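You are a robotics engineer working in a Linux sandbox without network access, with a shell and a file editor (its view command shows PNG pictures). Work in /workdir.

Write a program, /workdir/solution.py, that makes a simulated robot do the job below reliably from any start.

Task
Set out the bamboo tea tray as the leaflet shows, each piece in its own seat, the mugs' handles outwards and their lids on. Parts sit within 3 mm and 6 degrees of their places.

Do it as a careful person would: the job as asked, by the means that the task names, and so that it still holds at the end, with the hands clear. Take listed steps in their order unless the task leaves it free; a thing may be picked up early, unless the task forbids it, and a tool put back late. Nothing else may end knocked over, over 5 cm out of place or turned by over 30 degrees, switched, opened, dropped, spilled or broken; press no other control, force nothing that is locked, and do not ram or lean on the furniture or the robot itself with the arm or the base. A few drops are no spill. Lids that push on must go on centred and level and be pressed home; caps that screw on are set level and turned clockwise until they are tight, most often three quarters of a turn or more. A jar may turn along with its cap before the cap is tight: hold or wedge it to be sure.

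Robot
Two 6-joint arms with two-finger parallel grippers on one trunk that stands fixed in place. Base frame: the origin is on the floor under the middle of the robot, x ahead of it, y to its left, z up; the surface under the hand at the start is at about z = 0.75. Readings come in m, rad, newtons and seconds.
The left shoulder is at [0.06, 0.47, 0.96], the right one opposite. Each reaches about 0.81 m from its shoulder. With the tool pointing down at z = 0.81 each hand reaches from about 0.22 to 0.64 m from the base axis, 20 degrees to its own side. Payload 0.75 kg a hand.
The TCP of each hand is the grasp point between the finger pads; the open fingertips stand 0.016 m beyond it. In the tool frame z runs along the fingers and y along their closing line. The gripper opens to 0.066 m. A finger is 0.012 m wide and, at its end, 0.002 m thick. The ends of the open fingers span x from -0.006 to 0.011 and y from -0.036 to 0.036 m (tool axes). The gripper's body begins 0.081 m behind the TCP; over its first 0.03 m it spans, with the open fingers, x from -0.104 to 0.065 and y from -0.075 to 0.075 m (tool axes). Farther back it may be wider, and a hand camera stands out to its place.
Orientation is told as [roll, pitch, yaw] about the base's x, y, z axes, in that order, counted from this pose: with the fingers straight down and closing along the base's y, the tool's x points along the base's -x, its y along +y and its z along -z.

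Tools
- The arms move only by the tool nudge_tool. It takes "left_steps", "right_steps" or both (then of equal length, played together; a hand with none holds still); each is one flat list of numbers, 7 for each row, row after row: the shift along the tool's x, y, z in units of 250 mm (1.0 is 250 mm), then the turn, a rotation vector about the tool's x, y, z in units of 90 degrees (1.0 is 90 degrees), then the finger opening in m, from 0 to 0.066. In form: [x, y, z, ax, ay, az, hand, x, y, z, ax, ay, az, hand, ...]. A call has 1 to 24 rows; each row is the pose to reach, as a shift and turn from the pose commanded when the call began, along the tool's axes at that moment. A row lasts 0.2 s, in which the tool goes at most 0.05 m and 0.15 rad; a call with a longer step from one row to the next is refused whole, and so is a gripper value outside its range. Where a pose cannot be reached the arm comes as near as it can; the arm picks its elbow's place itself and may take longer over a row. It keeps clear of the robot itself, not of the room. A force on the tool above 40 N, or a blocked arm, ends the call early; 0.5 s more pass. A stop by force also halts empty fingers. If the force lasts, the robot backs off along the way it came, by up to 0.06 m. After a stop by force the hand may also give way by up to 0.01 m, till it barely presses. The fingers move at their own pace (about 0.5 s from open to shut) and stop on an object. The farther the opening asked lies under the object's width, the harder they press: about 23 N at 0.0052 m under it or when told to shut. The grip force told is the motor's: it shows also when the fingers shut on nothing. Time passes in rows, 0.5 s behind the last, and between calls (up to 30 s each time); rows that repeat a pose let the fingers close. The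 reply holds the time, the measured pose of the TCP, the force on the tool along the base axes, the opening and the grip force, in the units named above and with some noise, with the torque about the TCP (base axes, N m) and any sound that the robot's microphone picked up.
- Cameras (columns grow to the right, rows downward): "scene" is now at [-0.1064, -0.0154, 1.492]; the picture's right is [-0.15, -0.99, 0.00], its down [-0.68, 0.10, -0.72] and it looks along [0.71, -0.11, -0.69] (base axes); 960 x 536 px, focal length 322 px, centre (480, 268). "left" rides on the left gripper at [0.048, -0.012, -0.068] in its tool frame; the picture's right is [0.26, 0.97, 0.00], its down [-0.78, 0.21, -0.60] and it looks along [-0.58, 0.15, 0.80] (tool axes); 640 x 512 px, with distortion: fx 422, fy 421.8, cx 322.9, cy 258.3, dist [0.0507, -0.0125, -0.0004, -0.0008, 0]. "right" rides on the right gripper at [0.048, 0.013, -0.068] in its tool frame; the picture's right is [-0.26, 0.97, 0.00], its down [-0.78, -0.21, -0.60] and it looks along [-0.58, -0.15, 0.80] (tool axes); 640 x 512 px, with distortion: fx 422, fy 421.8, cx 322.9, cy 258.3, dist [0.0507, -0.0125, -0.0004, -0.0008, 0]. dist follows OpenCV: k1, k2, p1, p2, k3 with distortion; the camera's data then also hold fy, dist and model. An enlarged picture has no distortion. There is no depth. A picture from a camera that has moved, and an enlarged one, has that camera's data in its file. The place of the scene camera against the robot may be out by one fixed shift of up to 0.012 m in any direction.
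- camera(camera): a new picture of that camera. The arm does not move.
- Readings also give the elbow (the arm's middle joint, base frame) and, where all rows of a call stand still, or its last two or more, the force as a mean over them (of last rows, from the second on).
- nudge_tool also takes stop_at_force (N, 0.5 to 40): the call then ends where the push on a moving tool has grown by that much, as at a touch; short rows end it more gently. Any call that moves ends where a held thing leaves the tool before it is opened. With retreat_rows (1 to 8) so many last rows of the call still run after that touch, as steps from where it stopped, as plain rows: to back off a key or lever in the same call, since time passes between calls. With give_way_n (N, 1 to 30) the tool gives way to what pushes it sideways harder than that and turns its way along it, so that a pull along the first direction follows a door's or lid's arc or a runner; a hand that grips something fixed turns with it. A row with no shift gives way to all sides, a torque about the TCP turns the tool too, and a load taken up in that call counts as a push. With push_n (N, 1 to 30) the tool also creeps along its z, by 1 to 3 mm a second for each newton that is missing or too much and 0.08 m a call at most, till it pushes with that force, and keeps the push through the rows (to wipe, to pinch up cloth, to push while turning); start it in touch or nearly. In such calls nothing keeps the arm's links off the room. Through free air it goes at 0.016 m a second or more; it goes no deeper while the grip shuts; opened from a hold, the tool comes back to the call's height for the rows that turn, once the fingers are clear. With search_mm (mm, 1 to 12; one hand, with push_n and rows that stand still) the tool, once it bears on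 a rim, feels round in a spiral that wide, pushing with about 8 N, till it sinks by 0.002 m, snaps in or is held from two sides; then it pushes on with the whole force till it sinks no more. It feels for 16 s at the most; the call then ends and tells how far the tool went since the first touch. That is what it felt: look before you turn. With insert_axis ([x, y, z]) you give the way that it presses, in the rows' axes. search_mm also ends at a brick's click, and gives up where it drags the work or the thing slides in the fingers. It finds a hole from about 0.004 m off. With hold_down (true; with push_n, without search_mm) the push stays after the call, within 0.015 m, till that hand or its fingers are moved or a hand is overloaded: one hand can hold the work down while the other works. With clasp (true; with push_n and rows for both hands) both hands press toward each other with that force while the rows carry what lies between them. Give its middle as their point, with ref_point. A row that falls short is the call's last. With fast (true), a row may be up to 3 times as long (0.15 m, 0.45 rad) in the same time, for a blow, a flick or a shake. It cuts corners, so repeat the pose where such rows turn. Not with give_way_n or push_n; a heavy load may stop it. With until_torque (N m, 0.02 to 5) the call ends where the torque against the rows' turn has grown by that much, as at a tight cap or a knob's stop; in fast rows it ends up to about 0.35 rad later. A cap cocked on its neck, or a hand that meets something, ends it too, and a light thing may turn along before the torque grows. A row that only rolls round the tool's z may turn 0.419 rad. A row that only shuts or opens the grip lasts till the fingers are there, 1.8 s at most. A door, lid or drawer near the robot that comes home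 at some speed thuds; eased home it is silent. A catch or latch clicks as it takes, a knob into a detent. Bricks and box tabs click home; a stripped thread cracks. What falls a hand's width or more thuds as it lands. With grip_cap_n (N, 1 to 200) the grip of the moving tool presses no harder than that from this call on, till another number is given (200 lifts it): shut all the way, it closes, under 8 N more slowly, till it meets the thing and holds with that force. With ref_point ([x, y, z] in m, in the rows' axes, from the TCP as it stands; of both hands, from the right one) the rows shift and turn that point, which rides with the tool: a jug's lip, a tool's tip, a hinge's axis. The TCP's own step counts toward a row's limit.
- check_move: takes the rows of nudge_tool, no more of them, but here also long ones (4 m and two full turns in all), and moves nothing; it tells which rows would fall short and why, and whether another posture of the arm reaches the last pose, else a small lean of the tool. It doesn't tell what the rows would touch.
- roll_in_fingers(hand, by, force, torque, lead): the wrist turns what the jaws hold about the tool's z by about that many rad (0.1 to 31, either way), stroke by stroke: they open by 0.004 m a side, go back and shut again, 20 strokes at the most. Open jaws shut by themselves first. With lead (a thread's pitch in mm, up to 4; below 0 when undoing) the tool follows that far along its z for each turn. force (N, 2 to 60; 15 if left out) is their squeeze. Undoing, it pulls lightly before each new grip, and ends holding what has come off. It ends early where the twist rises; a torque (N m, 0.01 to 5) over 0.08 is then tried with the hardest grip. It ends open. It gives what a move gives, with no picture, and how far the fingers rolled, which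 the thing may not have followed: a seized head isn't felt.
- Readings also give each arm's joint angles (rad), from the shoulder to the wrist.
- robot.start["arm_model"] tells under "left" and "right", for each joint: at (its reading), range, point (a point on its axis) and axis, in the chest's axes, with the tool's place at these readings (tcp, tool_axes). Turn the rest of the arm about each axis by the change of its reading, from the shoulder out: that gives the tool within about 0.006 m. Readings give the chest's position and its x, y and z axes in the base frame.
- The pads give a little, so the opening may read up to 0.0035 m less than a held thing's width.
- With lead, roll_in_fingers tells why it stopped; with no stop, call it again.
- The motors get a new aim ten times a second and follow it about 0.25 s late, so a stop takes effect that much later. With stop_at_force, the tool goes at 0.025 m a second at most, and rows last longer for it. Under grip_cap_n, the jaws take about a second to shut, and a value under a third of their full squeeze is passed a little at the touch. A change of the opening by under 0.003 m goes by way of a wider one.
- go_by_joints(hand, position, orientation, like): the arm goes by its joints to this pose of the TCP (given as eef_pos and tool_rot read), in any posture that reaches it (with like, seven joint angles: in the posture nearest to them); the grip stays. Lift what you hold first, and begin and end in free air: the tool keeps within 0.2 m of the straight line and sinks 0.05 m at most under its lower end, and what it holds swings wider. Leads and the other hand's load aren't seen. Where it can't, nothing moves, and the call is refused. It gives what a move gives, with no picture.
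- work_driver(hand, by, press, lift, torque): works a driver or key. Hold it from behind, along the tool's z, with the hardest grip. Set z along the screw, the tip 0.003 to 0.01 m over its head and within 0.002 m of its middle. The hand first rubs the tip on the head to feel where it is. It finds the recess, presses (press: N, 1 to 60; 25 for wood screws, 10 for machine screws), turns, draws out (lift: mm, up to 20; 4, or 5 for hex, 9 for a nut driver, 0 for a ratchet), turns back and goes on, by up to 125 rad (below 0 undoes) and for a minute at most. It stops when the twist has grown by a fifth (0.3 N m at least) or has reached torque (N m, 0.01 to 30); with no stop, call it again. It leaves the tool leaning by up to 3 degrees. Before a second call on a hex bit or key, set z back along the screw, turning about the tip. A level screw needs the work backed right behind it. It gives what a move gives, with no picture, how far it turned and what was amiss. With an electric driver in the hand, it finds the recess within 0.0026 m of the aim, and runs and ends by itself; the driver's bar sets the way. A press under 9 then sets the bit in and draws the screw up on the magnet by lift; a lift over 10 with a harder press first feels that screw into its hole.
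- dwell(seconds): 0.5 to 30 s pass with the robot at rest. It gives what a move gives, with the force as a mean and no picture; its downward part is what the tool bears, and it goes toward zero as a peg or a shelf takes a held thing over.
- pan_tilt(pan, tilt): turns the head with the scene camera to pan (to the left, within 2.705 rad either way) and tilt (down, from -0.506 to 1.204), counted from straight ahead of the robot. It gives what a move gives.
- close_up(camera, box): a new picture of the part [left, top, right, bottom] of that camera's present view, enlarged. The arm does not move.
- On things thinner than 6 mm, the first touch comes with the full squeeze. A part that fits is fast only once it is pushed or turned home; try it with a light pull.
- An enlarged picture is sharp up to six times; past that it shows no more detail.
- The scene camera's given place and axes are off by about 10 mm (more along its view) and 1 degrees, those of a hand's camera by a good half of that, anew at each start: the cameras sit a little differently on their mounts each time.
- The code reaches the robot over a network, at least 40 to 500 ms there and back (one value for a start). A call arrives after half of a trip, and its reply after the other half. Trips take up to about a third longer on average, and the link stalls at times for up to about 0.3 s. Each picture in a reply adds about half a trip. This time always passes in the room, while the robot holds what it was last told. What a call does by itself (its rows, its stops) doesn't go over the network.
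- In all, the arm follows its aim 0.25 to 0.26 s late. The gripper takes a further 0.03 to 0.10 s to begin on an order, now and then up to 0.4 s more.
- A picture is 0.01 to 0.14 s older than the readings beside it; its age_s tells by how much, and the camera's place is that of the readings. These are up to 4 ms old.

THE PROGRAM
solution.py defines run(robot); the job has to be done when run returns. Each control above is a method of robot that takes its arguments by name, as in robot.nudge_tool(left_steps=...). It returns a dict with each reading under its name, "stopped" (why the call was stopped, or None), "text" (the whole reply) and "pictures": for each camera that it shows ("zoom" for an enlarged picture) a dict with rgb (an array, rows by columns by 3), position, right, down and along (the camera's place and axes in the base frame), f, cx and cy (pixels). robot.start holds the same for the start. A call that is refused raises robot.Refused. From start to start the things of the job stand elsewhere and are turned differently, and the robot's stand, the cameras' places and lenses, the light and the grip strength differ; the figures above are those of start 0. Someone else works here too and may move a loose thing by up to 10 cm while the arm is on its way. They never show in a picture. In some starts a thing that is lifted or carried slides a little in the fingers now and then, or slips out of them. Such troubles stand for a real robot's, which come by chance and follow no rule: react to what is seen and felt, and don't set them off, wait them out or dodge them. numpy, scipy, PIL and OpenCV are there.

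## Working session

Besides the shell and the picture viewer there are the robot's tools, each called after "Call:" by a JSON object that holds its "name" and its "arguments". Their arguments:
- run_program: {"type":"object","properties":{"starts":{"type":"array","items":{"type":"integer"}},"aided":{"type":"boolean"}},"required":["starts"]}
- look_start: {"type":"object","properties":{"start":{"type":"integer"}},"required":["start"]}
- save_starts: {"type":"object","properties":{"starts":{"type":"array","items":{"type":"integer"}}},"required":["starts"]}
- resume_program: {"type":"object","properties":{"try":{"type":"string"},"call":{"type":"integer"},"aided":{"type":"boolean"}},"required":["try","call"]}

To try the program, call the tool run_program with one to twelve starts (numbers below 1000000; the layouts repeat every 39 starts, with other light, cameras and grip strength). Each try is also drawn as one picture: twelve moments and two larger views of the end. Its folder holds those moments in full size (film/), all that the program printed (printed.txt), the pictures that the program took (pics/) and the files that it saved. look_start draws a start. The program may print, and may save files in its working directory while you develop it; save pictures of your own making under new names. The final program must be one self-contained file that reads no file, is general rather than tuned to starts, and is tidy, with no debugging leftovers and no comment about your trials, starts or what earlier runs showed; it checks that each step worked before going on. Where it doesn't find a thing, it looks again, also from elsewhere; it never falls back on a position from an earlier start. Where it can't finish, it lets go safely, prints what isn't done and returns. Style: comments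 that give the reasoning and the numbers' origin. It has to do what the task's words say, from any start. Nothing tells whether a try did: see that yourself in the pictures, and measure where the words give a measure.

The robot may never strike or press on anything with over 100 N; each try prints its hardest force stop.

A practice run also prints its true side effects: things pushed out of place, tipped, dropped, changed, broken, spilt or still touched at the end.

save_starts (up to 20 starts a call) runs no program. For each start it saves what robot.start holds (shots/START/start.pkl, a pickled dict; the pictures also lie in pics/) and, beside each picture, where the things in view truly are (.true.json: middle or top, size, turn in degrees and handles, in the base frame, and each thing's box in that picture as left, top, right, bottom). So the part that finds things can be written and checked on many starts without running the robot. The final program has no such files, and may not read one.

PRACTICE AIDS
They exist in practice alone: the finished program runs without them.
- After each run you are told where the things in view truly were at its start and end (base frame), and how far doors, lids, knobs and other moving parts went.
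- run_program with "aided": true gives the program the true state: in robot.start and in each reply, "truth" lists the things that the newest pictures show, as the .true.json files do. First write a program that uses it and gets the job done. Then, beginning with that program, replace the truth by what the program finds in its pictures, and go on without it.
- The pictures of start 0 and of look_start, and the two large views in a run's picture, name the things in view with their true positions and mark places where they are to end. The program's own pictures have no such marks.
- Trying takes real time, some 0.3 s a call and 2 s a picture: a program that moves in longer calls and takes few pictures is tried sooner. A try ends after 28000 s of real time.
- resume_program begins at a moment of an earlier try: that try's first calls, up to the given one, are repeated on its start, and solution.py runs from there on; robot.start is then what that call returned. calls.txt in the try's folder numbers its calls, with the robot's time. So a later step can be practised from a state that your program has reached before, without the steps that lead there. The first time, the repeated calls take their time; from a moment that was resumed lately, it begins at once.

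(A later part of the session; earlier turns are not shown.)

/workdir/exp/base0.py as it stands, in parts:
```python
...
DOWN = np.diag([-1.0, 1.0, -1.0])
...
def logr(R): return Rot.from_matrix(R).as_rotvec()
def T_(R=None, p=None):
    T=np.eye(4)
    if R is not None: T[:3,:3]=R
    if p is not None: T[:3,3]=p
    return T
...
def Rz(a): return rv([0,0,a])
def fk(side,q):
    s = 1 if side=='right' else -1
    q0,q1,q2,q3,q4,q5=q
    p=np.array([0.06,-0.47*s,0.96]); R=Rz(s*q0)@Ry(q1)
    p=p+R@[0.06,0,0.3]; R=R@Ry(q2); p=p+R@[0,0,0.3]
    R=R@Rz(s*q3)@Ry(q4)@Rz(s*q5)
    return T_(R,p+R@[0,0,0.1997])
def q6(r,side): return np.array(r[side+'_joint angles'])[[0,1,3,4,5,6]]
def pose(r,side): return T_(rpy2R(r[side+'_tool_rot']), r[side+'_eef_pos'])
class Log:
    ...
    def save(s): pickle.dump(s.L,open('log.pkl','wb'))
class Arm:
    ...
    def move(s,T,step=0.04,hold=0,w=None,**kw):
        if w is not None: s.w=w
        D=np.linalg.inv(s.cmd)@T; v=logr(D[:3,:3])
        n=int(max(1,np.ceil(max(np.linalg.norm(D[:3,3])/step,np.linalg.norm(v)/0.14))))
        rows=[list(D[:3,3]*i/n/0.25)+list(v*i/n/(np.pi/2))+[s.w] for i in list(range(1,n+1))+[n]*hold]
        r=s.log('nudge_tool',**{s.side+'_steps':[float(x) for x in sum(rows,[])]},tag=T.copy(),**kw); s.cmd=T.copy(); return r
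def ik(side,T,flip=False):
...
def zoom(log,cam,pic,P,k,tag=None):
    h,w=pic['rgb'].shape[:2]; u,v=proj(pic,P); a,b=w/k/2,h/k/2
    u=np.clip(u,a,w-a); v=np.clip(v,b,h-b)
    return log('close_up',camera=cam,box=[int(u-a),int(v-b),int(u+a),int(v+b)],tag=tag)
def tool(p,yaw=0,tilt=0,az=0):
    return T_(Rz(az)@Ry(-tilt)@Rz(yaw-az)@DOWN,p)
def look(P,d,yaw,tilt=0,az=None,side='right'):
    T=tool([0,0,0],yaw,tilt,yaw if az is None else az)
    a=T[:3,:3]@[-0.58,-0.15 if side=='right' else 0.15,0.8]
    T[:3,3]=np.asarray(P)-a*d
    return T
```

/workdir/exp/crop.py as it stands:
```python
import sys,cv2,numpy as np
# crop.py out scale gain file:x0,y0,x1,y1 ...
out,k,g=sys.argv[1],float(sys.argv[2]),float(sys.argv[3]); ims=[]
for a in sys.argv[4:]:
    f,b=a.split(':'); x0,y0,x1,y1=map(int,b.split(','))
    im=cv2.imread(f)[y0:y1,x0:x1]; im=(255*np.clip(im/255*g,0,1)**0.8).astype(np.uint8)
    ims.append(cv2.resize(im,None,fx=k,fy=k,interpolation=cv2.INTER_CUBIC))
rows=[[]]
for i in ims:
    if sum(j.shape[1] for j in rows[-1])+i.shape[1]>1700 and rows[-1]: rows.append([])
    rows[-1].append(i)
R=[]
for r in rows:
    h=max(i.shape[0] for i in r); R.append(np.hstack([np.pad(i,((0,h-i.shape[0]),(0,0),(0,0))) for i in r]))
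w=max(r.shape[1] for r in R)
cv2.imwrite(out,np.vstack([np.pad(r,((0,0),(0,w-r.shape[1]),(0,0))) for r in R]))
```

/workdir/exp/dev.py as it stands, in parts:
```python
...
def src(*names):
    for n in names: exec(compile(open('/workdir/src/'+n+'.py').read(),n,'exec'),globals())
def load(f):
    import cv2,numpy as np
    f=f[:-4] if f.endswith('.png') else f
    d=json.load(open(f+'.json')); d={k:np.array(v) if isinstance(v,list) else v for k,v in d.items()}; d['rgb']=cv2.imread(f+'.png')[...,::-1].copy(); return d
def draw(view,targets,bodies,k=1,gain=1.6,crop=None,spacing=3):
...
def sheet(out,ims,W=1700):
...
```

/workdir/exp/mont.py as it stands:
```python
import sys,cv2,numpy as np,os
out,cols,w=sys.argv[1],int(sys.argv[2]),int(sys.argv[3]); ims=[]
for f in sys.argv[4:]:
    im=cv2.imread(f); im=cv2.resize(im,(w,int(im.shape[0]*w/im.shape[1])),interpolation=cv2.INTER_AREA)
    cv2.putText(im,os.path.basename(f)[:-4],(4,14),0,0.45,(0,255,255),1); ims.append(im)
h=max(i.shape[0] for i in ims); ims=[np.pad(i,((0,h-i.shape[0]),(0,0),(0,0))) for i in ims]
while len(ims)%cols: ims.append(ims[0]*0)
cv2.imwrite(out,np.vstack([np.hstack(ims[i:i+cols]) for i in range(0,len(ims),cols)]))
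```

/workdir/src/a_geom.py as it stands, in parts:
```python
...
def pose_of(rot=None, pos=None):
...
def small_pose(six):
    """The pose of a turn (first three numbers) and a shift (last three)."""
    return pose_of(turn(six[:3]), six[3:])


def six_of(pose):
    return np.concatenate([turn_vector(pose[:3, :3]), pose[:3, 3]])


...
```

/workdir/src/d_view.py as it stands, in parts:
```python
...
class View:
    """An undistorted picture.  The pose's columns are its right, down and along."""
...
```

```bash
cd /workdir; cat > src/e_kin.py <<'E'
# --------------------------------------------------------------------------
# The arms' geometry, from robot.start["arm_model"]: waist, shoulder, elbow,
# forearm roll, wrist pitch and wrist roll.  Here both arms count their angles
# alike; the left arm's readings have the opposite sign at three joints.
# --------------------------------------------------------------------------

SHOULDER = {"left": np.array([0.06, 0.47, 0.96]), "right": np.array([0.06, -0.47, 0.96])}
READING_SIGN = {"left": np.array([-1, 1, 1, -1, 1, -1]), "right": np.ones(6)}
UPPER_ARM = np.array([0.06, 0.0, 0.30])
FOREARM = 0.30
WRIST_TO_TCP = 0.1997
JOINT_LOW = np.array([-3.054, -1.815, 0.035, -3.054, -1.833, -3.054])
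JOINT_HIGH = np.array([3.054, 1.222, 3.107, 3.054, 2.199, 3.054])
FINGERS_DOWN = np.diag([-1.0, 1.0, -1.0])  # the tool's axes at roll, pitch and yaw zero


def about(axis, angles):
    """Rotation matrices about the y (1) or z (2) axis for an array of angles."""
    i, j = (axis + 1) % 3, (axis + 2) % 3
    out = np.zeros(np.shape(angles) + (3, 3))
    out[..., axis, axis] = 1
    out[..., i, i] = out[..., j, j] = np.cos(angles)
    out[..., j, i] = np.sin(angles)
    out[..., i, j] = -out[..., j, i]
    return out


def chain(side, joints):
    """The tool's pose, and each joint's axis and a point on it."""
    rot, place = np.eye(3), SHOULDER[side]
    axes, places = [], []
    links = (0 * Z, UPPER_ARM, FOREARM * Z, 0 * Z, 0 * Z, WRIST_TO_TCP * Z)
    for angle, axis, link in zip(joints, (2, 1, 1, 2, 1, 2), links):
        axes.append(rot[:, axis])
        places.append(place)
        rot = rot @ about(axis, angle)
        place = place + rot @ link
    return pose_of(rot, place), np.array(axes), np.array(places)


def joint_twists(axes, places):
    """The tool's twist for a turn of each joint (6 x 6)."""
    return np.vstack([axes.T, np.cross(places, axes).T])


def joints_for(side, poses):
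    """Joint angles (elbow up, wrist bent down) for tool poses, and the reach to spare."""
    wrist = poses[..., :3, 3] - WRIST_TO_TCP * poses[..., :3, 2] - SHOULDER[side]
    waist = np.arctan2(wrist[..., 1], wrist[..., 0])
    span = np.linalg.norm(wrist, axis=-1)
    upper, crank = np.linalg.norm(UPPER_ARM), np.arctan2(UPPER_ARM[0], UPPER_ARM[2])
    bend = np.arccos(np.clip((span ** 2 - upper ** 2 - FOREARM ** 2) / (2 * upper * FOREARM), -1, 1))
    shoulder = (np.arccos(wrist[..., 2] / span) - crank
                - np.arctan2(FOREARM * np.sin(bend), upper + FOREARM * np.cos(bend)))
    elbow = bend + crank
    rest = np.swapaxes(about(2, waist) @ about(1, shoulder + elbow), -1, -2) @ poses[..., :3, :3]
    joints = np.stack([waist, shoulder, elbow, np.arctan2(rest[..., 1, 2], rest[..., 0, 2]),
                       np.arccos(np.clip(rest[..., 2, 2], -1, 1)),
                       np.arctan2(rest[..., 2, 1], -rest[..., 2, 0])], axis=-1)
    return joints, upper + FOREARM - span


def weight_torques(tool, axes, places, load=0.0):
    """What the links' weight puts on each joint (N m); masses as on arms of this size."""
    elbow, wrist = places[2], places[3]
    masses = [(0.8, 0.35 * places[1] + 0.65 * elbow, 2), (0.75, 0.35 * elbow + 0.65 * wrist, 4),
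              (0.7, tool[:3, 3] - 0.11 * tool[:3, 2] - 0.012 * tool[:3, 0], 6),
              (load, tool[:3, 3], 6)]
    torques = np.zeros(6)
    for mass, point, count in masses:
        arms = point - places[:count]
        torques[:count] += 9.81 * mass * (axes[:count, 1] * arms[:, 0] - axes[:count, 0] * arms[:, 1])
    return torques


def read_pose(reading, side):
    rot = Rotation.from_euler("xyz", reading[side + "_tool_rot"]).as_matrix() @ FINGERS_DOWN
    return pose_of(rot, reading[side + "_eef_pos"])


E
cat > tmp/a.py <<'E'
exec(open('/workdir/exp/dev.py').read()); src('a_geom','c_mesh','d_view','e_kin')
from scipy.optimize import least_squares
np.set_printoptions(precision=2,suppress=True,linewidth=170)
H=pickle.load(open('tmp/H.pkl','rb'))
for st in (2,9,18):
  L=pickle.load(open(f'runs/004_start{st}/log.pkl','rb')); last={}; data={'left':[],'right':[]}
  fs=[f for f in H if f'start{st}/' in f]; k=0
  for n,kw,r,dt in L:
    if 'left_eef_pos' in r: rd=r
    if n=='go_by_joints': cmd=kw['tag']
    if n=='camera' and kw['camera']!='scene':
        s=kw['camera']; f=fs[k]; k+=1; T=read_pose(rd,s); v=View(load(f),s); data[s].append((f,T,v.told,H[f],joints_for(s,T)[0]-joints_for(s,cmd)[0],rd[s+'_width']))
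  for s in SIDES:
    d=[x for x in data[s] if x[5]>0.03]
    M=np.array([six_of(inv(inv(d[0][1])@d[0][2])@inv(x[1])@x[2]) for x in d]); print(st,s,'mount spread',M.std(0)*1000, (inv(d[0][1])@d[0][2]).round(4).tolist() if st==2 else '')
    def res(p,flat=True):
        R=[]
        for f,T,told,true,e,w in d:
            q=joints_for(s,T)[0]; tau=weight_torques(*chain(s,q))
            C=chain(s,q+p[:6]+p[12:18]*tau)[0]@inv(T)@told@small_pose(p[6:12]); R.append(six_of(inv(C)@true)/np.array([.003]*3+[.001]*3))
        return np.concatenate([np.ravel(R),p/np.array([.03]*6+[.01]*3+[.005]*3+[1e-5,.005,.005,.02,.02,1e-5])]) if flat else np.array(R)
    p=least_squares(res,np.zeros(18),loss='cauchy').x
    print('  off',p[:6]/DEG,'mount',p[6:9]/DEG,p[9:12]/MM,'comp',p[13:17]*1000)
    if st==9:
      for x,r in zip(d,res(p,False)): print('     ',x[0][-13:-4],r[:3]*.003/DEG,r[3:],(x[4]*1000).round())
    else: print('   med',np.median(np.abs(res(p,False)),0)*[.17,.17,.17,1,1,1])
E
python3 tmp/a.py
```

```text
2 left mount spread [0.89 2.08 2.33 0.55 0.39 0.34] [[0.2556, -0.776, -0.5767, 0.0469], [0.9668, 0.2048, 0.1529, -0.0134], [-0.0005, -0.5966, 0.8025, -0.0677], [0.0, 0.0, 0.0, 1.0]]
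  off [ 0.66 -0.05  0.34 -1.88 -0.95  2.76] mount [-0.34 -0.21 -0.07] [ 2.25  2.84 -8.93] comp [ -0.74   1.13   0.06 -11.78]
   med [0.06 0.06 0.06 0.35 0.72 0.54]
2 right mount spread [1.41 0.98 1.   0.43 0.32 0.2 ] [[-0.2584, -0.7745, -0.5773, 0.047], [0.966, -0.2082, -0.1531, 0.0134], [-0.0016, -0.5973, 0.802, -0.0665], [0.0, 0.0, 0.0, 1.0]]
  off [-0.17  0.38 -0.69  0.3   1.24 -2.19] mount [0.2  0.37 0.05] [3.53 4.33 2.98] comp [-0.43  0.05  4.31 -2.61]
   med [0.04 0.13 0.04 0.39 0.23 0.21]
9 left mount spread [0.91 1.01 0.63 0.5  0.4  0.27] 
  off [ 1.11 -0.46  0.68 -3.95 -1.24  0.93] mount [-0.26 -0.2  -0.05] [1.54 3.   6.65] comp [-0.48  1.09 -4.01 12.45]
      /058_left [-0.1   0.07 -0.11] [ 0.16 -2.73 -0.31] [ 1.  3. 16.  2.  1. -3.]
      /060_left [-0.13  0.04 -0.01] [-1.68 -2.13  0.22] [-2. 45. -6.  1.  7. -4.]
      /064_left [-0.08 -0.03 -0.2 ] [-0.27 -0.01 -0.4 ] [ 2.  7. -2. -3.  6.  6.]
      /068_left [ 0.1   0.   -0.16] [-1.42  0.1  -4.49] [ -4.  49.  -8.  10.  14. -16.]
      /070_left [0.14 0.18 0.2 ] [0.83 0.68 2.26] [ -2.  40.  13.  -2. -11.   4.]
      /073_left [-0.01 -0.04 -0.07] [ 0.36 -2.54  0.58] [-4.  1. 16.  3. -7. -7.]
      /075_left [0.61 0.3  0.16] [-1.07  2.94 -2.78] [ 2. 31. -3.  1.  5.  7.]
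      /077_left [-0.03 -0.04  0.02] [ 0.37 -1.13 -0.25] [-1. 15. 12. -1. -2.  1.]
      /080_left [ 0.14 -0.11  0.05] [0.32 1.63 0.33] [ 0. 25. -4.  1.  6.  2.]
      /082_left [-0.05 -0.02  0.06] [ 0.14 -0.03 -0.5 ] [-1. 22.  1.  2.  0. -2.]
      /084_left [ 0.23 -0.16 -0.02] [0.76 1.29 0.41] [ 4. -3. 15.  2. -5.  5.]
      /087_left [-0.16  0.02  0.04] [-0.81 -0.13  0.23] [-3. 25.  1.  2.  1. -4.]
9 right mount spread [0.77 0.69 0.96 0.25 0.23 0.26] 
  off [-2.03  0.13 -0.49  4.62  1.13 -2.44] mount [-0.57  0.05 -0.07] [-0.36  4.07  0.38] comp [-0.48  2.51 -3.21  0.89]
      014_right [-0.11 -0.11 -0.09] [ 0.62 -0.55  0.54] [-3.  4. 16.  5.  4. -2.]
      017_right [ 0.06 -0.1   0.03] [-0.18  0.03 -0.17] [ 1. 44. -2.  1.  3.  4.]
      019_right [-0.13 -0.02 -0.08] [ 0.23 -0.33 -0.43] [ 5. 39.  6. -4. -2.  7.]
      022_right [0.1  0.2  0.05] [-1.44  0.55 -0.01] [-4. 11. -5.  6.  8. -9.]
      025_right [-0.03  0.07 -0.03] [0.34 0.2  0.1 ] [  4.   0.  24.  -8. -11.   8.]
      028_right [0.01 0.   0.11] [-0.07  0.24 -0.26] [ 3. 43. -9. -7. 16.  6.]
      032_right [-0.   -0.   -0.04] [ 0.29 -0.18 -0.18] [-2.  5. 14.  1. -4. -4.]
      041_right [-0.01 -0.02 -0.05] [ 0.35 -0.06 -0.43] [-1. 10.  7. -1.  0. -1.]
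      043_right [-3.78 -1.62  0.73] [15.25 -0.53  7.93] [ 5. 45. -5. -3.  7.  3.]
      045_right [ 0.66  1.46 -1.62] [-16.09  11.81  -0.46] [ 3.  8. 11. -1. -1.  7.]
      048_right [ 0.07 -0.04 -0.02] [0.02 1.25 0.5 ] [-2. 36. -6. -3.  6. -4.]
      050_right [-0.21  0.01  0.04] [-0.54 -0.72  0.18] [ 2. 23. 11. -1. -5.  3.]
      052_right [0.02 0.18 0.08] [-1.53  1.16  0.87] [-1. 25. -3.  0. -4. -3.]
18 left mount spread [0.74 0.95 1.19 0.25 0.42 0.36] 
  off [ 1.22  0.15 -0.33 -3.17  0.48 -1.04] mount [ 0.3   0.2  -0.02] [5.87 1.92 4.17] comp [-0.75  2.79 -0.89 -1.52]
   med [0.06 0.09 0.07 0.42 0.45 0.29]
18 right mount spread [0.68 0.94 1.37 0.34 0.29 0.27] 
  off [-0.54  0.02  0.15  3.05 -2.87 -0.06] mount [-0.12  0.13  0.07] [ 0.97 -5.62 -4.62] comp [-0.22  0.39 -3.29 28.38]
   med [0.06 0.07 0.1  1.78 1.48 0.66]
```

```bash
cd /workdir
cat exp/base0.py > solution.py; cat >> solution.py <<'E'
def run(robot):
    log=Log(robot); L=Arm(log,'left'); R=Arm(log,'right')
    th=robot.start['truth']
    c=np.array(th[0]['centre']); rad=np.radians
    PL=T_(DOWN,[0.2,0.55,1.1]); PR=T_(DOWN,[0.2,-0.62,1.1])
    L.joints(PL); R.joints(PR)
    log('pan_tilt',pan=float(np.arctan2(c[1],c[0]+0.1)),tilt=0.85)
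    sc=log('camera',camera='scene')['pictures']['scene']
    for d in [(0,0.0,0),(0,-0.36,0),(0,0.36,0)]:
        zoom(log,'scene',sc,c+d,4)
    def go(a,T):
        q=ik('right',T)
        if q is None or abs(q[4])>2.15 or abs(q[5])>3.0: return False
        try: a.joints(T); return True
        except robot.Refused as e: print('refused',e); return False
    rng=np.random.default_rng(1); n=0
    while n<18:
        T=look(c+[rng.uniform(-.06,.04),rng.uniform(-.15,.05),0],rng.uniform(.16,.26),rad(rng.uniform(-60,150)),rad(rng.uniform(-5,40)),rad(rng.uniform(-20,100)))
        a=T[:3,:3]@[-0.58,-0.15,0.8]
        if a[2]>-0.6 or T[2,3]<0.89: continue
        if go(R,T): log('camera',camera='right'); n+=1
    log('close_up',camera='right',box=[0,0,640,512]); log('close_up',camera='right',box=[160,60,480,316])
    # gripper silhouettes
    p=np.array([-0.11,0,1.485]); tgt=c+[0.0,-0.05,0]; d=(tgt-p)/np.linalg.norm(tgt-p); P=tgt-d*0.22
    for tilt,roll in [(-38,0),(-38,30),(-38,60),(-38,90),(-38,120),(-38,150),(-38,-45),(-38,-90),(0,45),(0,135),(-55,90)]:
        T=tool(P,0,rad(tilt),0)@T_(Rz(-rad(roll))); T=T@T_(None,[0,0,0.04])
        if go(R,T): zoom(log,'scene',sc,P-0.02*T[:3,2],3.6,tag=('grip',tilt,roll))
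    go(R,look(c+[0,-0.05,0],0.17,rad(40),0))
    for w in (0.066,0.05,0.035,0.02,0.008,0.0):
        R.move(R.cmd,w=w,hold=3); log('camera',camera='right')
    R.move(R.cmd,w=0.066,hold=2)
    # friction
    def jm(qs):
        rows=[]
        for q in qs:
            D=np.linalg.inv(R.cmd)@fk('right',q); rows+=list(D[:3,3]/0.25)+list(logr(D[:3,:3])/(np.pi/2))+[0.066]
        log('nudge_tool',right_steps=[float(x) for x in rows],tag=('joint',np.array(qs))); R.cmd=fk('right',qs[-1])
    for T in (tool([0.36,-0.25,0.95],0.5),tool([0.56,-0.03,0.95],0.6,0.6,0.7)):
        go(R,T); q=ik('right',T); s=np.array([1,1,-1,1,1,-1.])
        for n,big in ((2,0.07),(10,0.07),(1,0.05),(5,0.07)):
            jm([q+s*big*(i+1)/n for i in range(n)]); q=q+s*big
            for st in (0,0.002,0.002,0.002,0.004): q=q+s*st; jm([q])
            b=np.array([3.5,17,12,5,6,5])*0.001
            jm([q-s*b]); jm([q-s*b]); q=q+s*0.002; jm([q]); jm([q])
            s=-s
    log.save()
E
(sleep 60; top -b -n 2 | tail -n +1 | grep -v ' 0.0  0.0' | tail -12 > tmp/top.txt) > /dev/null 2>&1 &
```

```text
(no output)
```

Call:
{"name": "run_program", "arguments": {"starts": [2,15,3], "aided": true}}

```text
start 2: the program ran to its end; ended at 191 s after 163 calls; force stops 0; side effects: none; picture: runs/005_start2/film.png
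truly, at the start (base frame, m): bamboo tea tray middle [0.44, -0.045, 0.77], turned -90.0 degrees; infuser mug middle [0.552, 0.428, 0.793], turned -165.0 degrees; tea infuser middle [0.436, 0.192, 0.79], turned 170.0 degrees; wooden mug lid middle [0.274, 0.374, 0.772], turned 15.0 degrees; tray spoon middle [0.355, 0.272, 0.771], turned -90.0 degrees; infuser mug middle [0.548, 0.192, 0.801], turned 90.0 degrees; tea infuser middle [0.419, 0.434, 0.782], turned -5.0 degrees; wooden mug lid middle [0.325, 0.196, 0.772], turned -90.0 degrees; tray spoon middle [0.548, 0.339, 0.764], turned 98.0 degrees; tea organiser middle [0.54, -0.362, 0.778], turned -90.0 degrees; divider middle [0.385, -0.272, 0.784], turned -90.0 degrees; milk portion middle [0.238, -0.105, 0.763], turned 81.0 degrees; divider middle [0.385, -0.322, 0.784], turned -90.0 degrees; milk portion middle [0.294, -0.54, 0.763], turned -146.0 degrees; breakfast tea carton middle [0.465, -0.362, 0.79], turned -90.0 degrees; masala tea carton middle [0.465, -0.44, 0.79], turned -90.0 degrees
truly, at the end (base frame, m): bamboo tea tray middle [0.44, -0.045, 0.77], turned -90.0 degrees; infuser mug middle [0.552, 0.428, 0.793], turned -165.0 degrees; tea infuser middle [0.436, 0.192, 0.79], turned 170.0 degrees; wooden mug lid middle [0.274, 0.374, 0.772], turned 15.0 degrees; tray spoon middle [0.355, 0.272, 0.771], turned -90.0 degrees; infuser mug middle [0.548, 0.192, 0.801], turned 90.0 degrees; tea infuser middle [0.419, 0.434, 0.782], turned -5.0 degrees; wooden mug lid middle [0.325, 0.196, 0.772], turned -90.0 degrees; tray spoon middle [0.548, 0.339, 0.764], turned 98.0 degrees; tea organiser middle [0.54, -0.362, 0.778], turned -90.0 degrees; divider middle [0.385, -0.272, 0.784], turned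 -90.0 degrees; milk portion middle [0.238, -0.105, 0.763], turned 81.0 degrees; divider middle [0.385, -0.322, 0.784], turned -90.0 degrees; milk portion middle [0.294, -0.54, 0.763], turned -146.0 degrees; breakfast tea carton middle [0.465, -0.362, 0.79], turned -90.0 degrees; masala tea carton middle [0.465, -0.44, 0.79], turned -90.0 degrees

start 15: the program ran to its end; ended at 155 s after 163 calls; force stops 0; side effects: none; picture: runs/005_start15/film.png
truly, at the start (base frame, m): bamboo tea tray middle [0.44, -0.045, 0.77], turned -90.0 degrees; infuser mug middle [0.58, 0.378, 0.801], turned 164.0 degrees; tea infuser middle [0.411, 0.378, 0.79], turned 8.0 degrees; wooden mug lid middle [0.259, 0.354, 0.771], turned -141.0 degrees; tray spoon middle [0.355, 0.272, 0.771], turned -90.0 degrees; infuser mug middle [0.643, 0.189, 0.793], turned -78.0 degrees; tea infuser middle [0.427, 0.196, 0.79], turned -90.0 degrees; wooden mug lid middle [0.271, -0.019, 0.764], turned -100.0 degrees; tray spoon middle [0.533, 0.24, 0.768], turned -30.0 degrees; tea organiser middle [0.54, -0.362, 0.778], turned -90.0 degrees; divider middle [0.385, -0.272, 0.784], turned -90.0 degrees; milk portion middle [0.385, -0.38, 0.771], turned -90.0 degrees; divider middle [0.385, -0.322, 0.784], turned -90.0 degrees; milk portion middle [0.295, -0.492, 0.767], turned 48.0 degrees; breakfast tea carton middle [0.465, -0.362, 0.79], turned -90.0 degrees; masala tea carton middle [0.269, -0.182, 0.782], turned 143.0 degrees
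truly, at the end (base frame, m): bamboo tea tray middle [0.44, -0.045, 0.77], turned -90.0 degrees; infuser mug middle [0.58, 0.378, 0.801], turned 164.0 degrees; tea infuser middle [0.411, 0.378, 0.79], turned 8.0 degrees; wooden mug lid middle [0.259, 0.354, 0.771], turned -141.0 degrees; tray spoon middle [0.355, 0.272, 0.771], turned -90.0 degrees; infuser mug middle [0.643, 0.189, 0.793], turned -78.0 degrees; tea infuser middle [0.427, 0.196, 0.79], turned -90.0 degrees; wooden mug lid middle [0.271, -0.019, 0.764], turned -100.0 degrees; tray spoon middle [0.533, 0.24, 0.768], turned -30.0 degrees; tea organiser middle [0.54, -0.362, 0.778], turned -90.0 degrees; divider middle [0.385, -0.272, 0.784], turned -90.0 degrees; milk portion middle [0.385, -0.38, 0.771], turned -90.0 degrees; divider middle [0.385, -0.322, 0.784], turned -90.0 degrees; milk portion middle [0.295, -0.492, 0.767], turned 48.0 degrees; breakfast tea carton middle [0.465, -0.362, 0.79], turned -90.0 degrees; masala tea carton middle [0.269, -0.182, 0.782], turned 143.0 degrees

start 3: the program ran to its end; ended at 184 s after 163 calls; force stops 0; side effects: none; picture: runs/005_start3/film.png
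truly, at the start (base frame, m): bamboo tea tray middle [0.49, -0.095, 0.77], turned -90.0 degrees; infuser mug middle [0.621, 0.321, 0.801], turned 75.0 degrees; tea infuser middle [0.484, 0.404, 0.782], turned 86.0 degrees; wooden mug lid middle [0.3, 0.329, 0.769], turned 13.0 degrees; tray spoon middle [0.305, 0.065, 0.756], turned -159.0 degrees; infuser mug middle [0.596, 0.146, 0.801], turned 0.0 degrees; tea infuser middle [0.358, 0.184, 0.79], turned 79.0 degrees; wooden mug lid middle [0.405, 0.286, 0.772], turned -68.0 degrees; tray spoon middle [0.5, 0.26, 0.768], turned -176.0 degrees; tea organiser middle [0.59, -0.412, 0.778], turned -90.0 degrees; divider middle [0.435, -0.322, 0.784], turned -90.0 degrees; milk portion middle [0.341, -0.592, 0.763], turned -120.0 degrees; divider middle [0.435, -0.372, 0.784], turned -90.0 degrees; milk portion middle [0.435, -0.5, 0.771], turned -90.0 degrees; breakfast tea carton middle [0.666, -0.185, 0.782], turned 56.0 degrees; masala tea carton middle [0.515, -0.49, 0.79], turned -90.0 degrees
truly, at the end (base frame, m): bamboo tea tray middle [0.49, -0.095, 0.77], turned -90.0 degrees; infuser mug middle [0.621, 0.321, 0.801], turned 75.0 degrees; tea infuser middle [0.484, 0.404, 0.782], turned 86.0 degrees; wooden mug lid middle [0.3, 0.329, 0.769], turned 13.0 degrees; tray spoon middle [0.305, 0.065, 0.756], turned -159.0 degrees; infuser mug middle [0.596, 0.146, 0.801], turned 0.0 degrees; tea infuser middle [0.358, 0.184, 0.79], turned 79.0 degrees; wooden mug lid middle [0.405, 0.286, 0.772], turned -68.0 degrees; tray spoon middle [0.5, 0.26, 0.768], turned -176.0 degrees; tea organiser middle [0.59, -0.412, 0.778], turned -90.0 degrees; divider middle [0.435, -0.322, 0.784], turned -90.0 degrees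; milk portion middle [0.341, -0.592, 0.763], turned -120.0 degrees; divider middle [0.435, -0.372, 0.784], turned -90.0 degrees; milk portion middle [0.435, -0.5, 0.771], turned -90.0 degrees; breakfast tea carton middle [0.666, -0.185, 0.782], turned 56.0 degrees; masala tea carton middle [0.515, -0.49, 0.79], turned -90.0 degrees
```

```bash
cd /workdir; cat tmp/top.txt; cat > tmp/a.py <<'E'
exec(open('/workdir/exp/dev.py').read()); src('a_geom','e_kin')
np.set_printoptions(precision=1,suppress=True,linewidth=200)
R=[]
for st in (2,15,3):
    L=pickle.load(open(f'runs/005_start{st}/log.pkl','rb')); r_=[]
    for n,kw,r,dt in L:
        if isinstance(kw.get('tag'),tuple) and kw['tag'][0]=='joint':
            qs=kw['tag'][1]; q=joints_for('right',read_pose(r,'right'))[0]; r_.append((len(qs),qs[-1],q,r['time']))
    R.append(r_)
for i in list(range(1,31))+list(range(40,61)):
    print('%2d'%R[0][i][0],'%5.1f'%((R[0][i][1]-R[0][i-1][1])[1]*1000),' | '.join(' '.join('%5.1f'%x for x in (r[i][2]-r[i][1])*1000) for r in R))
print([np.diff([x[3] for x in r[:8]]) for r in R])
E
python3 tmp/a.py
```

```text
  439 root      20   0    1388   1040    944 S   0.0   0.0   0:00.12 memfd:sea+
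  440 agent     20   0    6020   5060   3788 S   0.0   0.1   0:00.09 bash
  864 root      20   0       0      0      0 I   0.0   0.0   0:00.00 kworker/0+
 1183 root      20   0       0      0      0 I   0.0   0.0   0:00.00 kworker/u+
 1364 root      20   0       0      0      0 I   0.0   0.0   0:00.01 kworker/0+
 1405 root      20   0       0      0      0 I   0.0   0.0   0:00.00 kdamond.0
 1416 agent     20   0    5760   2636   1624 S   0.0   0.1   0:00.00 bash
 1427 agent     20   0    8452   5740   3464 R   0.0   0.1   0:00.00 top
 1428 agent     20   0    7696   3192   2804 S   0.0   0.1   0:00.00 tail
 1429 agent     20   0    4520   2668   2296 S   0.0   0.1   0:00.00 grep
 1430 agent     20   0    7696   3292   2904 S   0.0   0.1   0:00.00 tail

 1   0.0  -3.7   1.2  17.6  -2.0  -8.6   4.8 |  -1.7   2.4  15.7  -3.9  -5.8   6.6 |   0.2   2.1  10.3  -6.1   1.1   6.5
 1   2.0  -3.1   3.0  16.0  -2.8  -3.5   3.5 |  -2.3   0.4  17.3  -6.0  -7.3   8.0 |  -0.9   3.8  11.8  -4.9  -1.1   5.4
 1   2.0  -2.6   6.7  11.5  -4.7  -3.8   6.1 |  -3.4   5.8   9.3  -4.5   2.2   7.6 |   0.2   2.1  12.0  -7.0  -1.6   6.7
 1   2.0  -3.1   4.0  13.2  -3.0  -4.8   2.7 |  -2.7   4.2  11.0  -5.1  -3.7   4.7 |  -1.9   0.2  13.9  -0.3  -3.6  -0.7
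 1   4.0  -3.2   5.0  11.1  -3.7  -0.7   4.2 |  -2.1   3.8  14.0  -4.4  -3.7   7.3 |  -3.9   1.2  13.1   0.0  -3.1   1.4
 1 -17.0   0.6  21.9  -1.4   1.4   6.8  -0.4 |   1.6  20.5   2.2   0.6   2.5   2.5 |   0.3  18.7   1.1  -2.4   2.9  -2.9
 1   0.0   0.4  21.8  -0.9   1.4   6.5  -0.6 |   1.4  20.4   2.6   0.6   2.2   2.3 |   0.1  18.5   1.4  -2.4   2.8  -3.1
 1  19.0  -4.0   2.5  13.6  -2.0  -3.6   1.4 |  -1.3   1.4  16.3  -5.6  -5.4   6.9 |  -3.1   3.7  11.7  -1.7  -0.1   2.5
 1   0.0  -3.6   3.1  12.0  -2.0  -2.7   1.8 |  -1.1   1.9  15.2  -5.6  -4.9   7.2 |  -2.6   4.0  11.2  -1.9  -0.8   1.0
10 -70.0   4.8  36.9  -4.7  -2.2   6.1  -0.5 |   1.5  35.8  -5.3   1.9   8.4  -5.2 |   0.7  34.4   2.6   3.5  -1.3  -9.6
 1   0.0   3.7  35.1  -0.9  -1.5   2.0  -1.9 |   0.9  31.4  -1.2   1.3   3.7  -4.6 |  -0.2  32.4   3.8   2.5  -0.5  -8.1
 1  -2.0   3.3  33.9  -1.4  -0.7   3.9  -1.9 |   2.0  32.9  -1.8   3.4   4.8  -6.5 |   1.6  33.8   2.7   4.5   1.3 -10.4
 1  -2.0   1.2  35.3  -1.2   3.2   2.0  -4.6 |   1.6  33.5  -2.4  -4.4   3.9   0.2 |   0.3  34.0   1.6   3.2   1.5  -7.5
 1  -2.0   1.5  33.9  -3.5  -2.3   5.4   2.2 |   2.6  33.1  -0.5  -2.4   3.3   0.2 |   1.1  33.7   0.5   2.9   3.1  -6.0
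 1  -4.0   1.6  31.5   0.8   2.5  -1.5  -4.0 |   1.9  32.3  -1.4  -0.4   2.2  -2.8 |   0.3  34.9   0.2   3.1   1.6  -8.5
 1  17.0  -2.4  14.1  13.3  -2.5  -7.6   2.5 |  -1.2  14.0  12.4  -5.1  -2.3   2.6 |  -2.1  16.8  13.3  -3.9  -4.2  -1.8
 1   0.0  -2.3  14.3  12.3  -2.5  -6.8   0.6 |  -0.2  13.3  12.7  -6.4  -3.7   4.0 |  -1.0  17.4  11.5  -4.0  -2.9  -2.6
 1 -19.0   0.9  32.4  -2.0   2.5   2.5  -3.0 |   3.0  31.8   0.7   1.4   0.6  -1.6 |   1.2  35.7  -2.4   5.1   4.4  -8.6
 1   0.0   0.1  32.0  -1.8   2.4   2.7  -3.8 |   1.8  31.5   1.0   1.5   0.5  -0.8 |   0.8  35.4  -1.9   5.1   4.2  -9.0
 1  50.0  -5.4   2.6  16.5  -0.4  -7.1   0.5 |  -1.8  -3.1  19.8  -4.6  -7.5   6.4 |  -7.1   1.3  17.9  -2.8  -7.8  -2.4
 1   0.0  -3.0   3.5  14.6   0.7  -6.2   1.6 |  -0.9  -1.1  16.4  -2.4  -4.3   4.8 |  -2.9   3.3  15.7  -3.8  -6.7  -1.9
 1   2.0  -1.9   2.6  15.4  -1.3  -8.1   3.8 |  -2.9   1.9  15.8  -1.1  -2.8   0.9 |  -4.4   2.2  16.0  -4.5  -5.9   0.3
 1   2.0  -2.1   4.6  12.0  -1.0  -1.6   0.2 |  -0.9   2.4  15.3  -2.9  -3.7   3.9 |  -4.9   5.6  11.2  -3.3  -1.6  -1.9
 1   2.0  -2.2   3.2  13.1  -2.8  -3.5   4.1 |  -1.0   3.8  12.3  -4.9  -2.0   4.0 |  -6.1   4.3  11.7  -5.1  -0.8   1.0
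 1   4.0  -3.0   3.7  14.1  -3.3  -2.2   5.5 |  -1.9   2.7  11.9  -5.5   1.2   5.4 |  -5.8   0.7  14.7   0.3  -4.9   2.5
 1 -17.0   0.7  21.4   0.6   1.7   5.8  -1.2 |   1.9  20.2  -0.8  -0.5   6.4   0.7 |   0.1  17.2   2.8  -1.1   2.1  -3.1
 1   0.0   0.9  21.3   1.1   1.7   5.4  -1.0 |   1.0  20.1  -0.6  -0.6   6.4  -0.2 |  -0.3  17.3   2.7  -1.1   2.1  -3.5
 1  19.0  -1.8   1.8  15.8  -2.3  -4.1   4.9 |  -2.8   0.2  15.3  -3.7  -4.8   3.2 |  -2.4   4.2   8.5  -3.6   1.0   3.0
 1   0.0  -1.4   2.2  15.3  -2.2  -4.0   5.3 |  -2.4   0.6  14.7  -3.7  -4.7   3.6 |  -1.9   4.9   7.1  -3.6   1.6   3.4
 5 -70.0   3.4  36.5  -8.3  -1.4  10.3   0.5 |   3.4  36.2  -4.3   2.6   5.1  -0.8 |   3.0  39.1  -3.4   1.4   8.5  -4.8
 2 768.9  -1.9  12.2  13.2  -4.7  -5.0   1.6 |  -2.3   6.5  19.5  -3.6  -2.8   3.5 |  -0.0  -1.1  29.6  -3.0 -12.5   4.4
 1   0.0  -1.2  13.9  10.0  -5.2  -3.5   2.6 |  -1.6   9.8  13.2  -4.1   0.1   4.6 |   1.0   3.4  19.8  -3.6  -5.4   7.8
 1   2.0  -1.4  13.4   8.6  -4.2  -4.7   1.9 |  -3.3   7.7  15.1  -2.1  -1.7   3.8 |  -0.9   3.1  21.6  -4.3  -6.8   7.5
 1   2.0  -2.0  10.5  12.7  -4.6  -6.9   2.5 |  -1.6   6.9  16.1  -4.9  -2.1   7.9 |  -2.1   4.9  21.1  -1.1  -8.4   6.6
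 1   2.0  -2.0   9.7  12.9  -4.2  -8.2   1.4 |  -3.0   6.0  20.0  -1.2  -6.2   5.4 |  -0.2   6.2  15.5  -4.0   0.1   8.1
 1   4.0  -2.4  14.2   5.8  -4.0   5.0   5.2 |  -5.3   7.2  16.4   4.4  -5.4  -4.5 |  -1.2   7.7  13.7  -2.7  -1.4   3.3
 1 -17.0   1.1  33.0  -2.5   2.3   4.7  -2.6 |  -1.0  25.9   2.6  -4.5   3.0   1.6 |   1.7  25.3   1.7   6.2   4.1  -6.2
 1   0.0   0.8  32.2  -0.6   2.4   3.7  -3.0 |  -0.9  25.2   4.0  -2.2   1.9   2.1 |   1.4  24.4   4.2   6.5   2.4  -4.9
 1  19.0  -4.2  16.0  -0.1   0.1   9.5  -1.6 |  -0.2   6.8  17.1  -6.1  -4.0   8.7 |  -2.7   4.8  19.4   1.6  -6.1  -0.5
 1   0.0  -3.8  17.2  -2.9  -0.2  11.0  -1.1 |  -0.6   7.3  16.3  -2.4  -3.7   4.6 |  -2.9   5.3  18.7   4.7  -5.9  -3.3
10 -70.0   1.6  54.2  -1.3   3.0   5.5  -5.7 |   1.9  49.4   7.1   5.8  -3.3  -9.2 |   2.9  56.1   2.2   3.6   1.8  -3.1
 1   0.0   1.3  52.6   1.6   3.1   4.1  -6.1 |   0.9  49.5   6.6   6.5  -2.9 -10.5 |   2.7  56.0   1.9   3.8   2.1  -3.4
 1  -2.0   3.3  55.0  -1.2  -0.3   3.8  -1.6 |  -0.8  50.9   5.3   8.3  -1.1 -12.1 |   1.4  56.8   0.9   5.9   4.4  -5.7
 1  -2.0   1.4  55.5  -1.9   2.3   6.1  -4.7 |   1.4  49.9   4.6   3.7  -2.0  -6.0 |   2.4  58.4  -2.2   1.0   7.7  -6.3
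 1  -2.0   3.6  53.5   0.5  -1.0   3.0  -1.1 |   1.3  49.4   5.4   5.5  -2.3  -8.1 |   2.4  60.5  -5.7   1.8  11.1  -4.1
 1  -4.0   3.2  53.1   0.1   2.4   5.8  -4.4 |   2.4  53.1   1.6   1.0   4.6  -6.8 |   1.9  57.2  -1.3   5.1   7.0  -8.6
 1  17.0  -0.3  34.2  16.4  -4.3  -4.4   1.6 |  -1.9  36.3  12.3  -3.5  -0.5   0.6 |  -1.9  40.2  10.8  -1.4  -5.0  -2.4
 1   0.0  -0.3  34.0  15.9  -4.3  -3.8   1.6 |  -1.9  35.0  13.7  -3.9  -2.6   0.8 |  -1.8  41.3   3.3  -0.4   7.4  -2.6
 1 -19.0   2.3  49.6   4.7   1.6   1.9  -4.0 |   1.5  52.6   0.3   2.1   3.2  -5.1 |   3.3  59.2  -3.9   2.4   2.8  -3.5
 1   0.0   2.6  48.4   4.7  -1.5   1.4  -0.3 |   2.0  50.8   2.1  -1.0   1.6  -2.8 |   3.1  57.7  -1.7   2.3   0.1  -3.7
 1  50.0  -2.5   1.1  26.2  -1.4  -8.8   1.6 |  -3.6   2.6  28.7  -1.8 -12.8   2.5 |  -1.0   5.4  23.2  -8.3  -8.9   8.6
[array([1. , 1. , 1.1, 1. , 1. , 1.1, 1. ]), array([0.8, 0.8, 0.9, 0.8, 0.9, 0.8, 0.8]), array([0.9, 1. , 1. , 1. , 0.9, 1.1, 0.9])]
```

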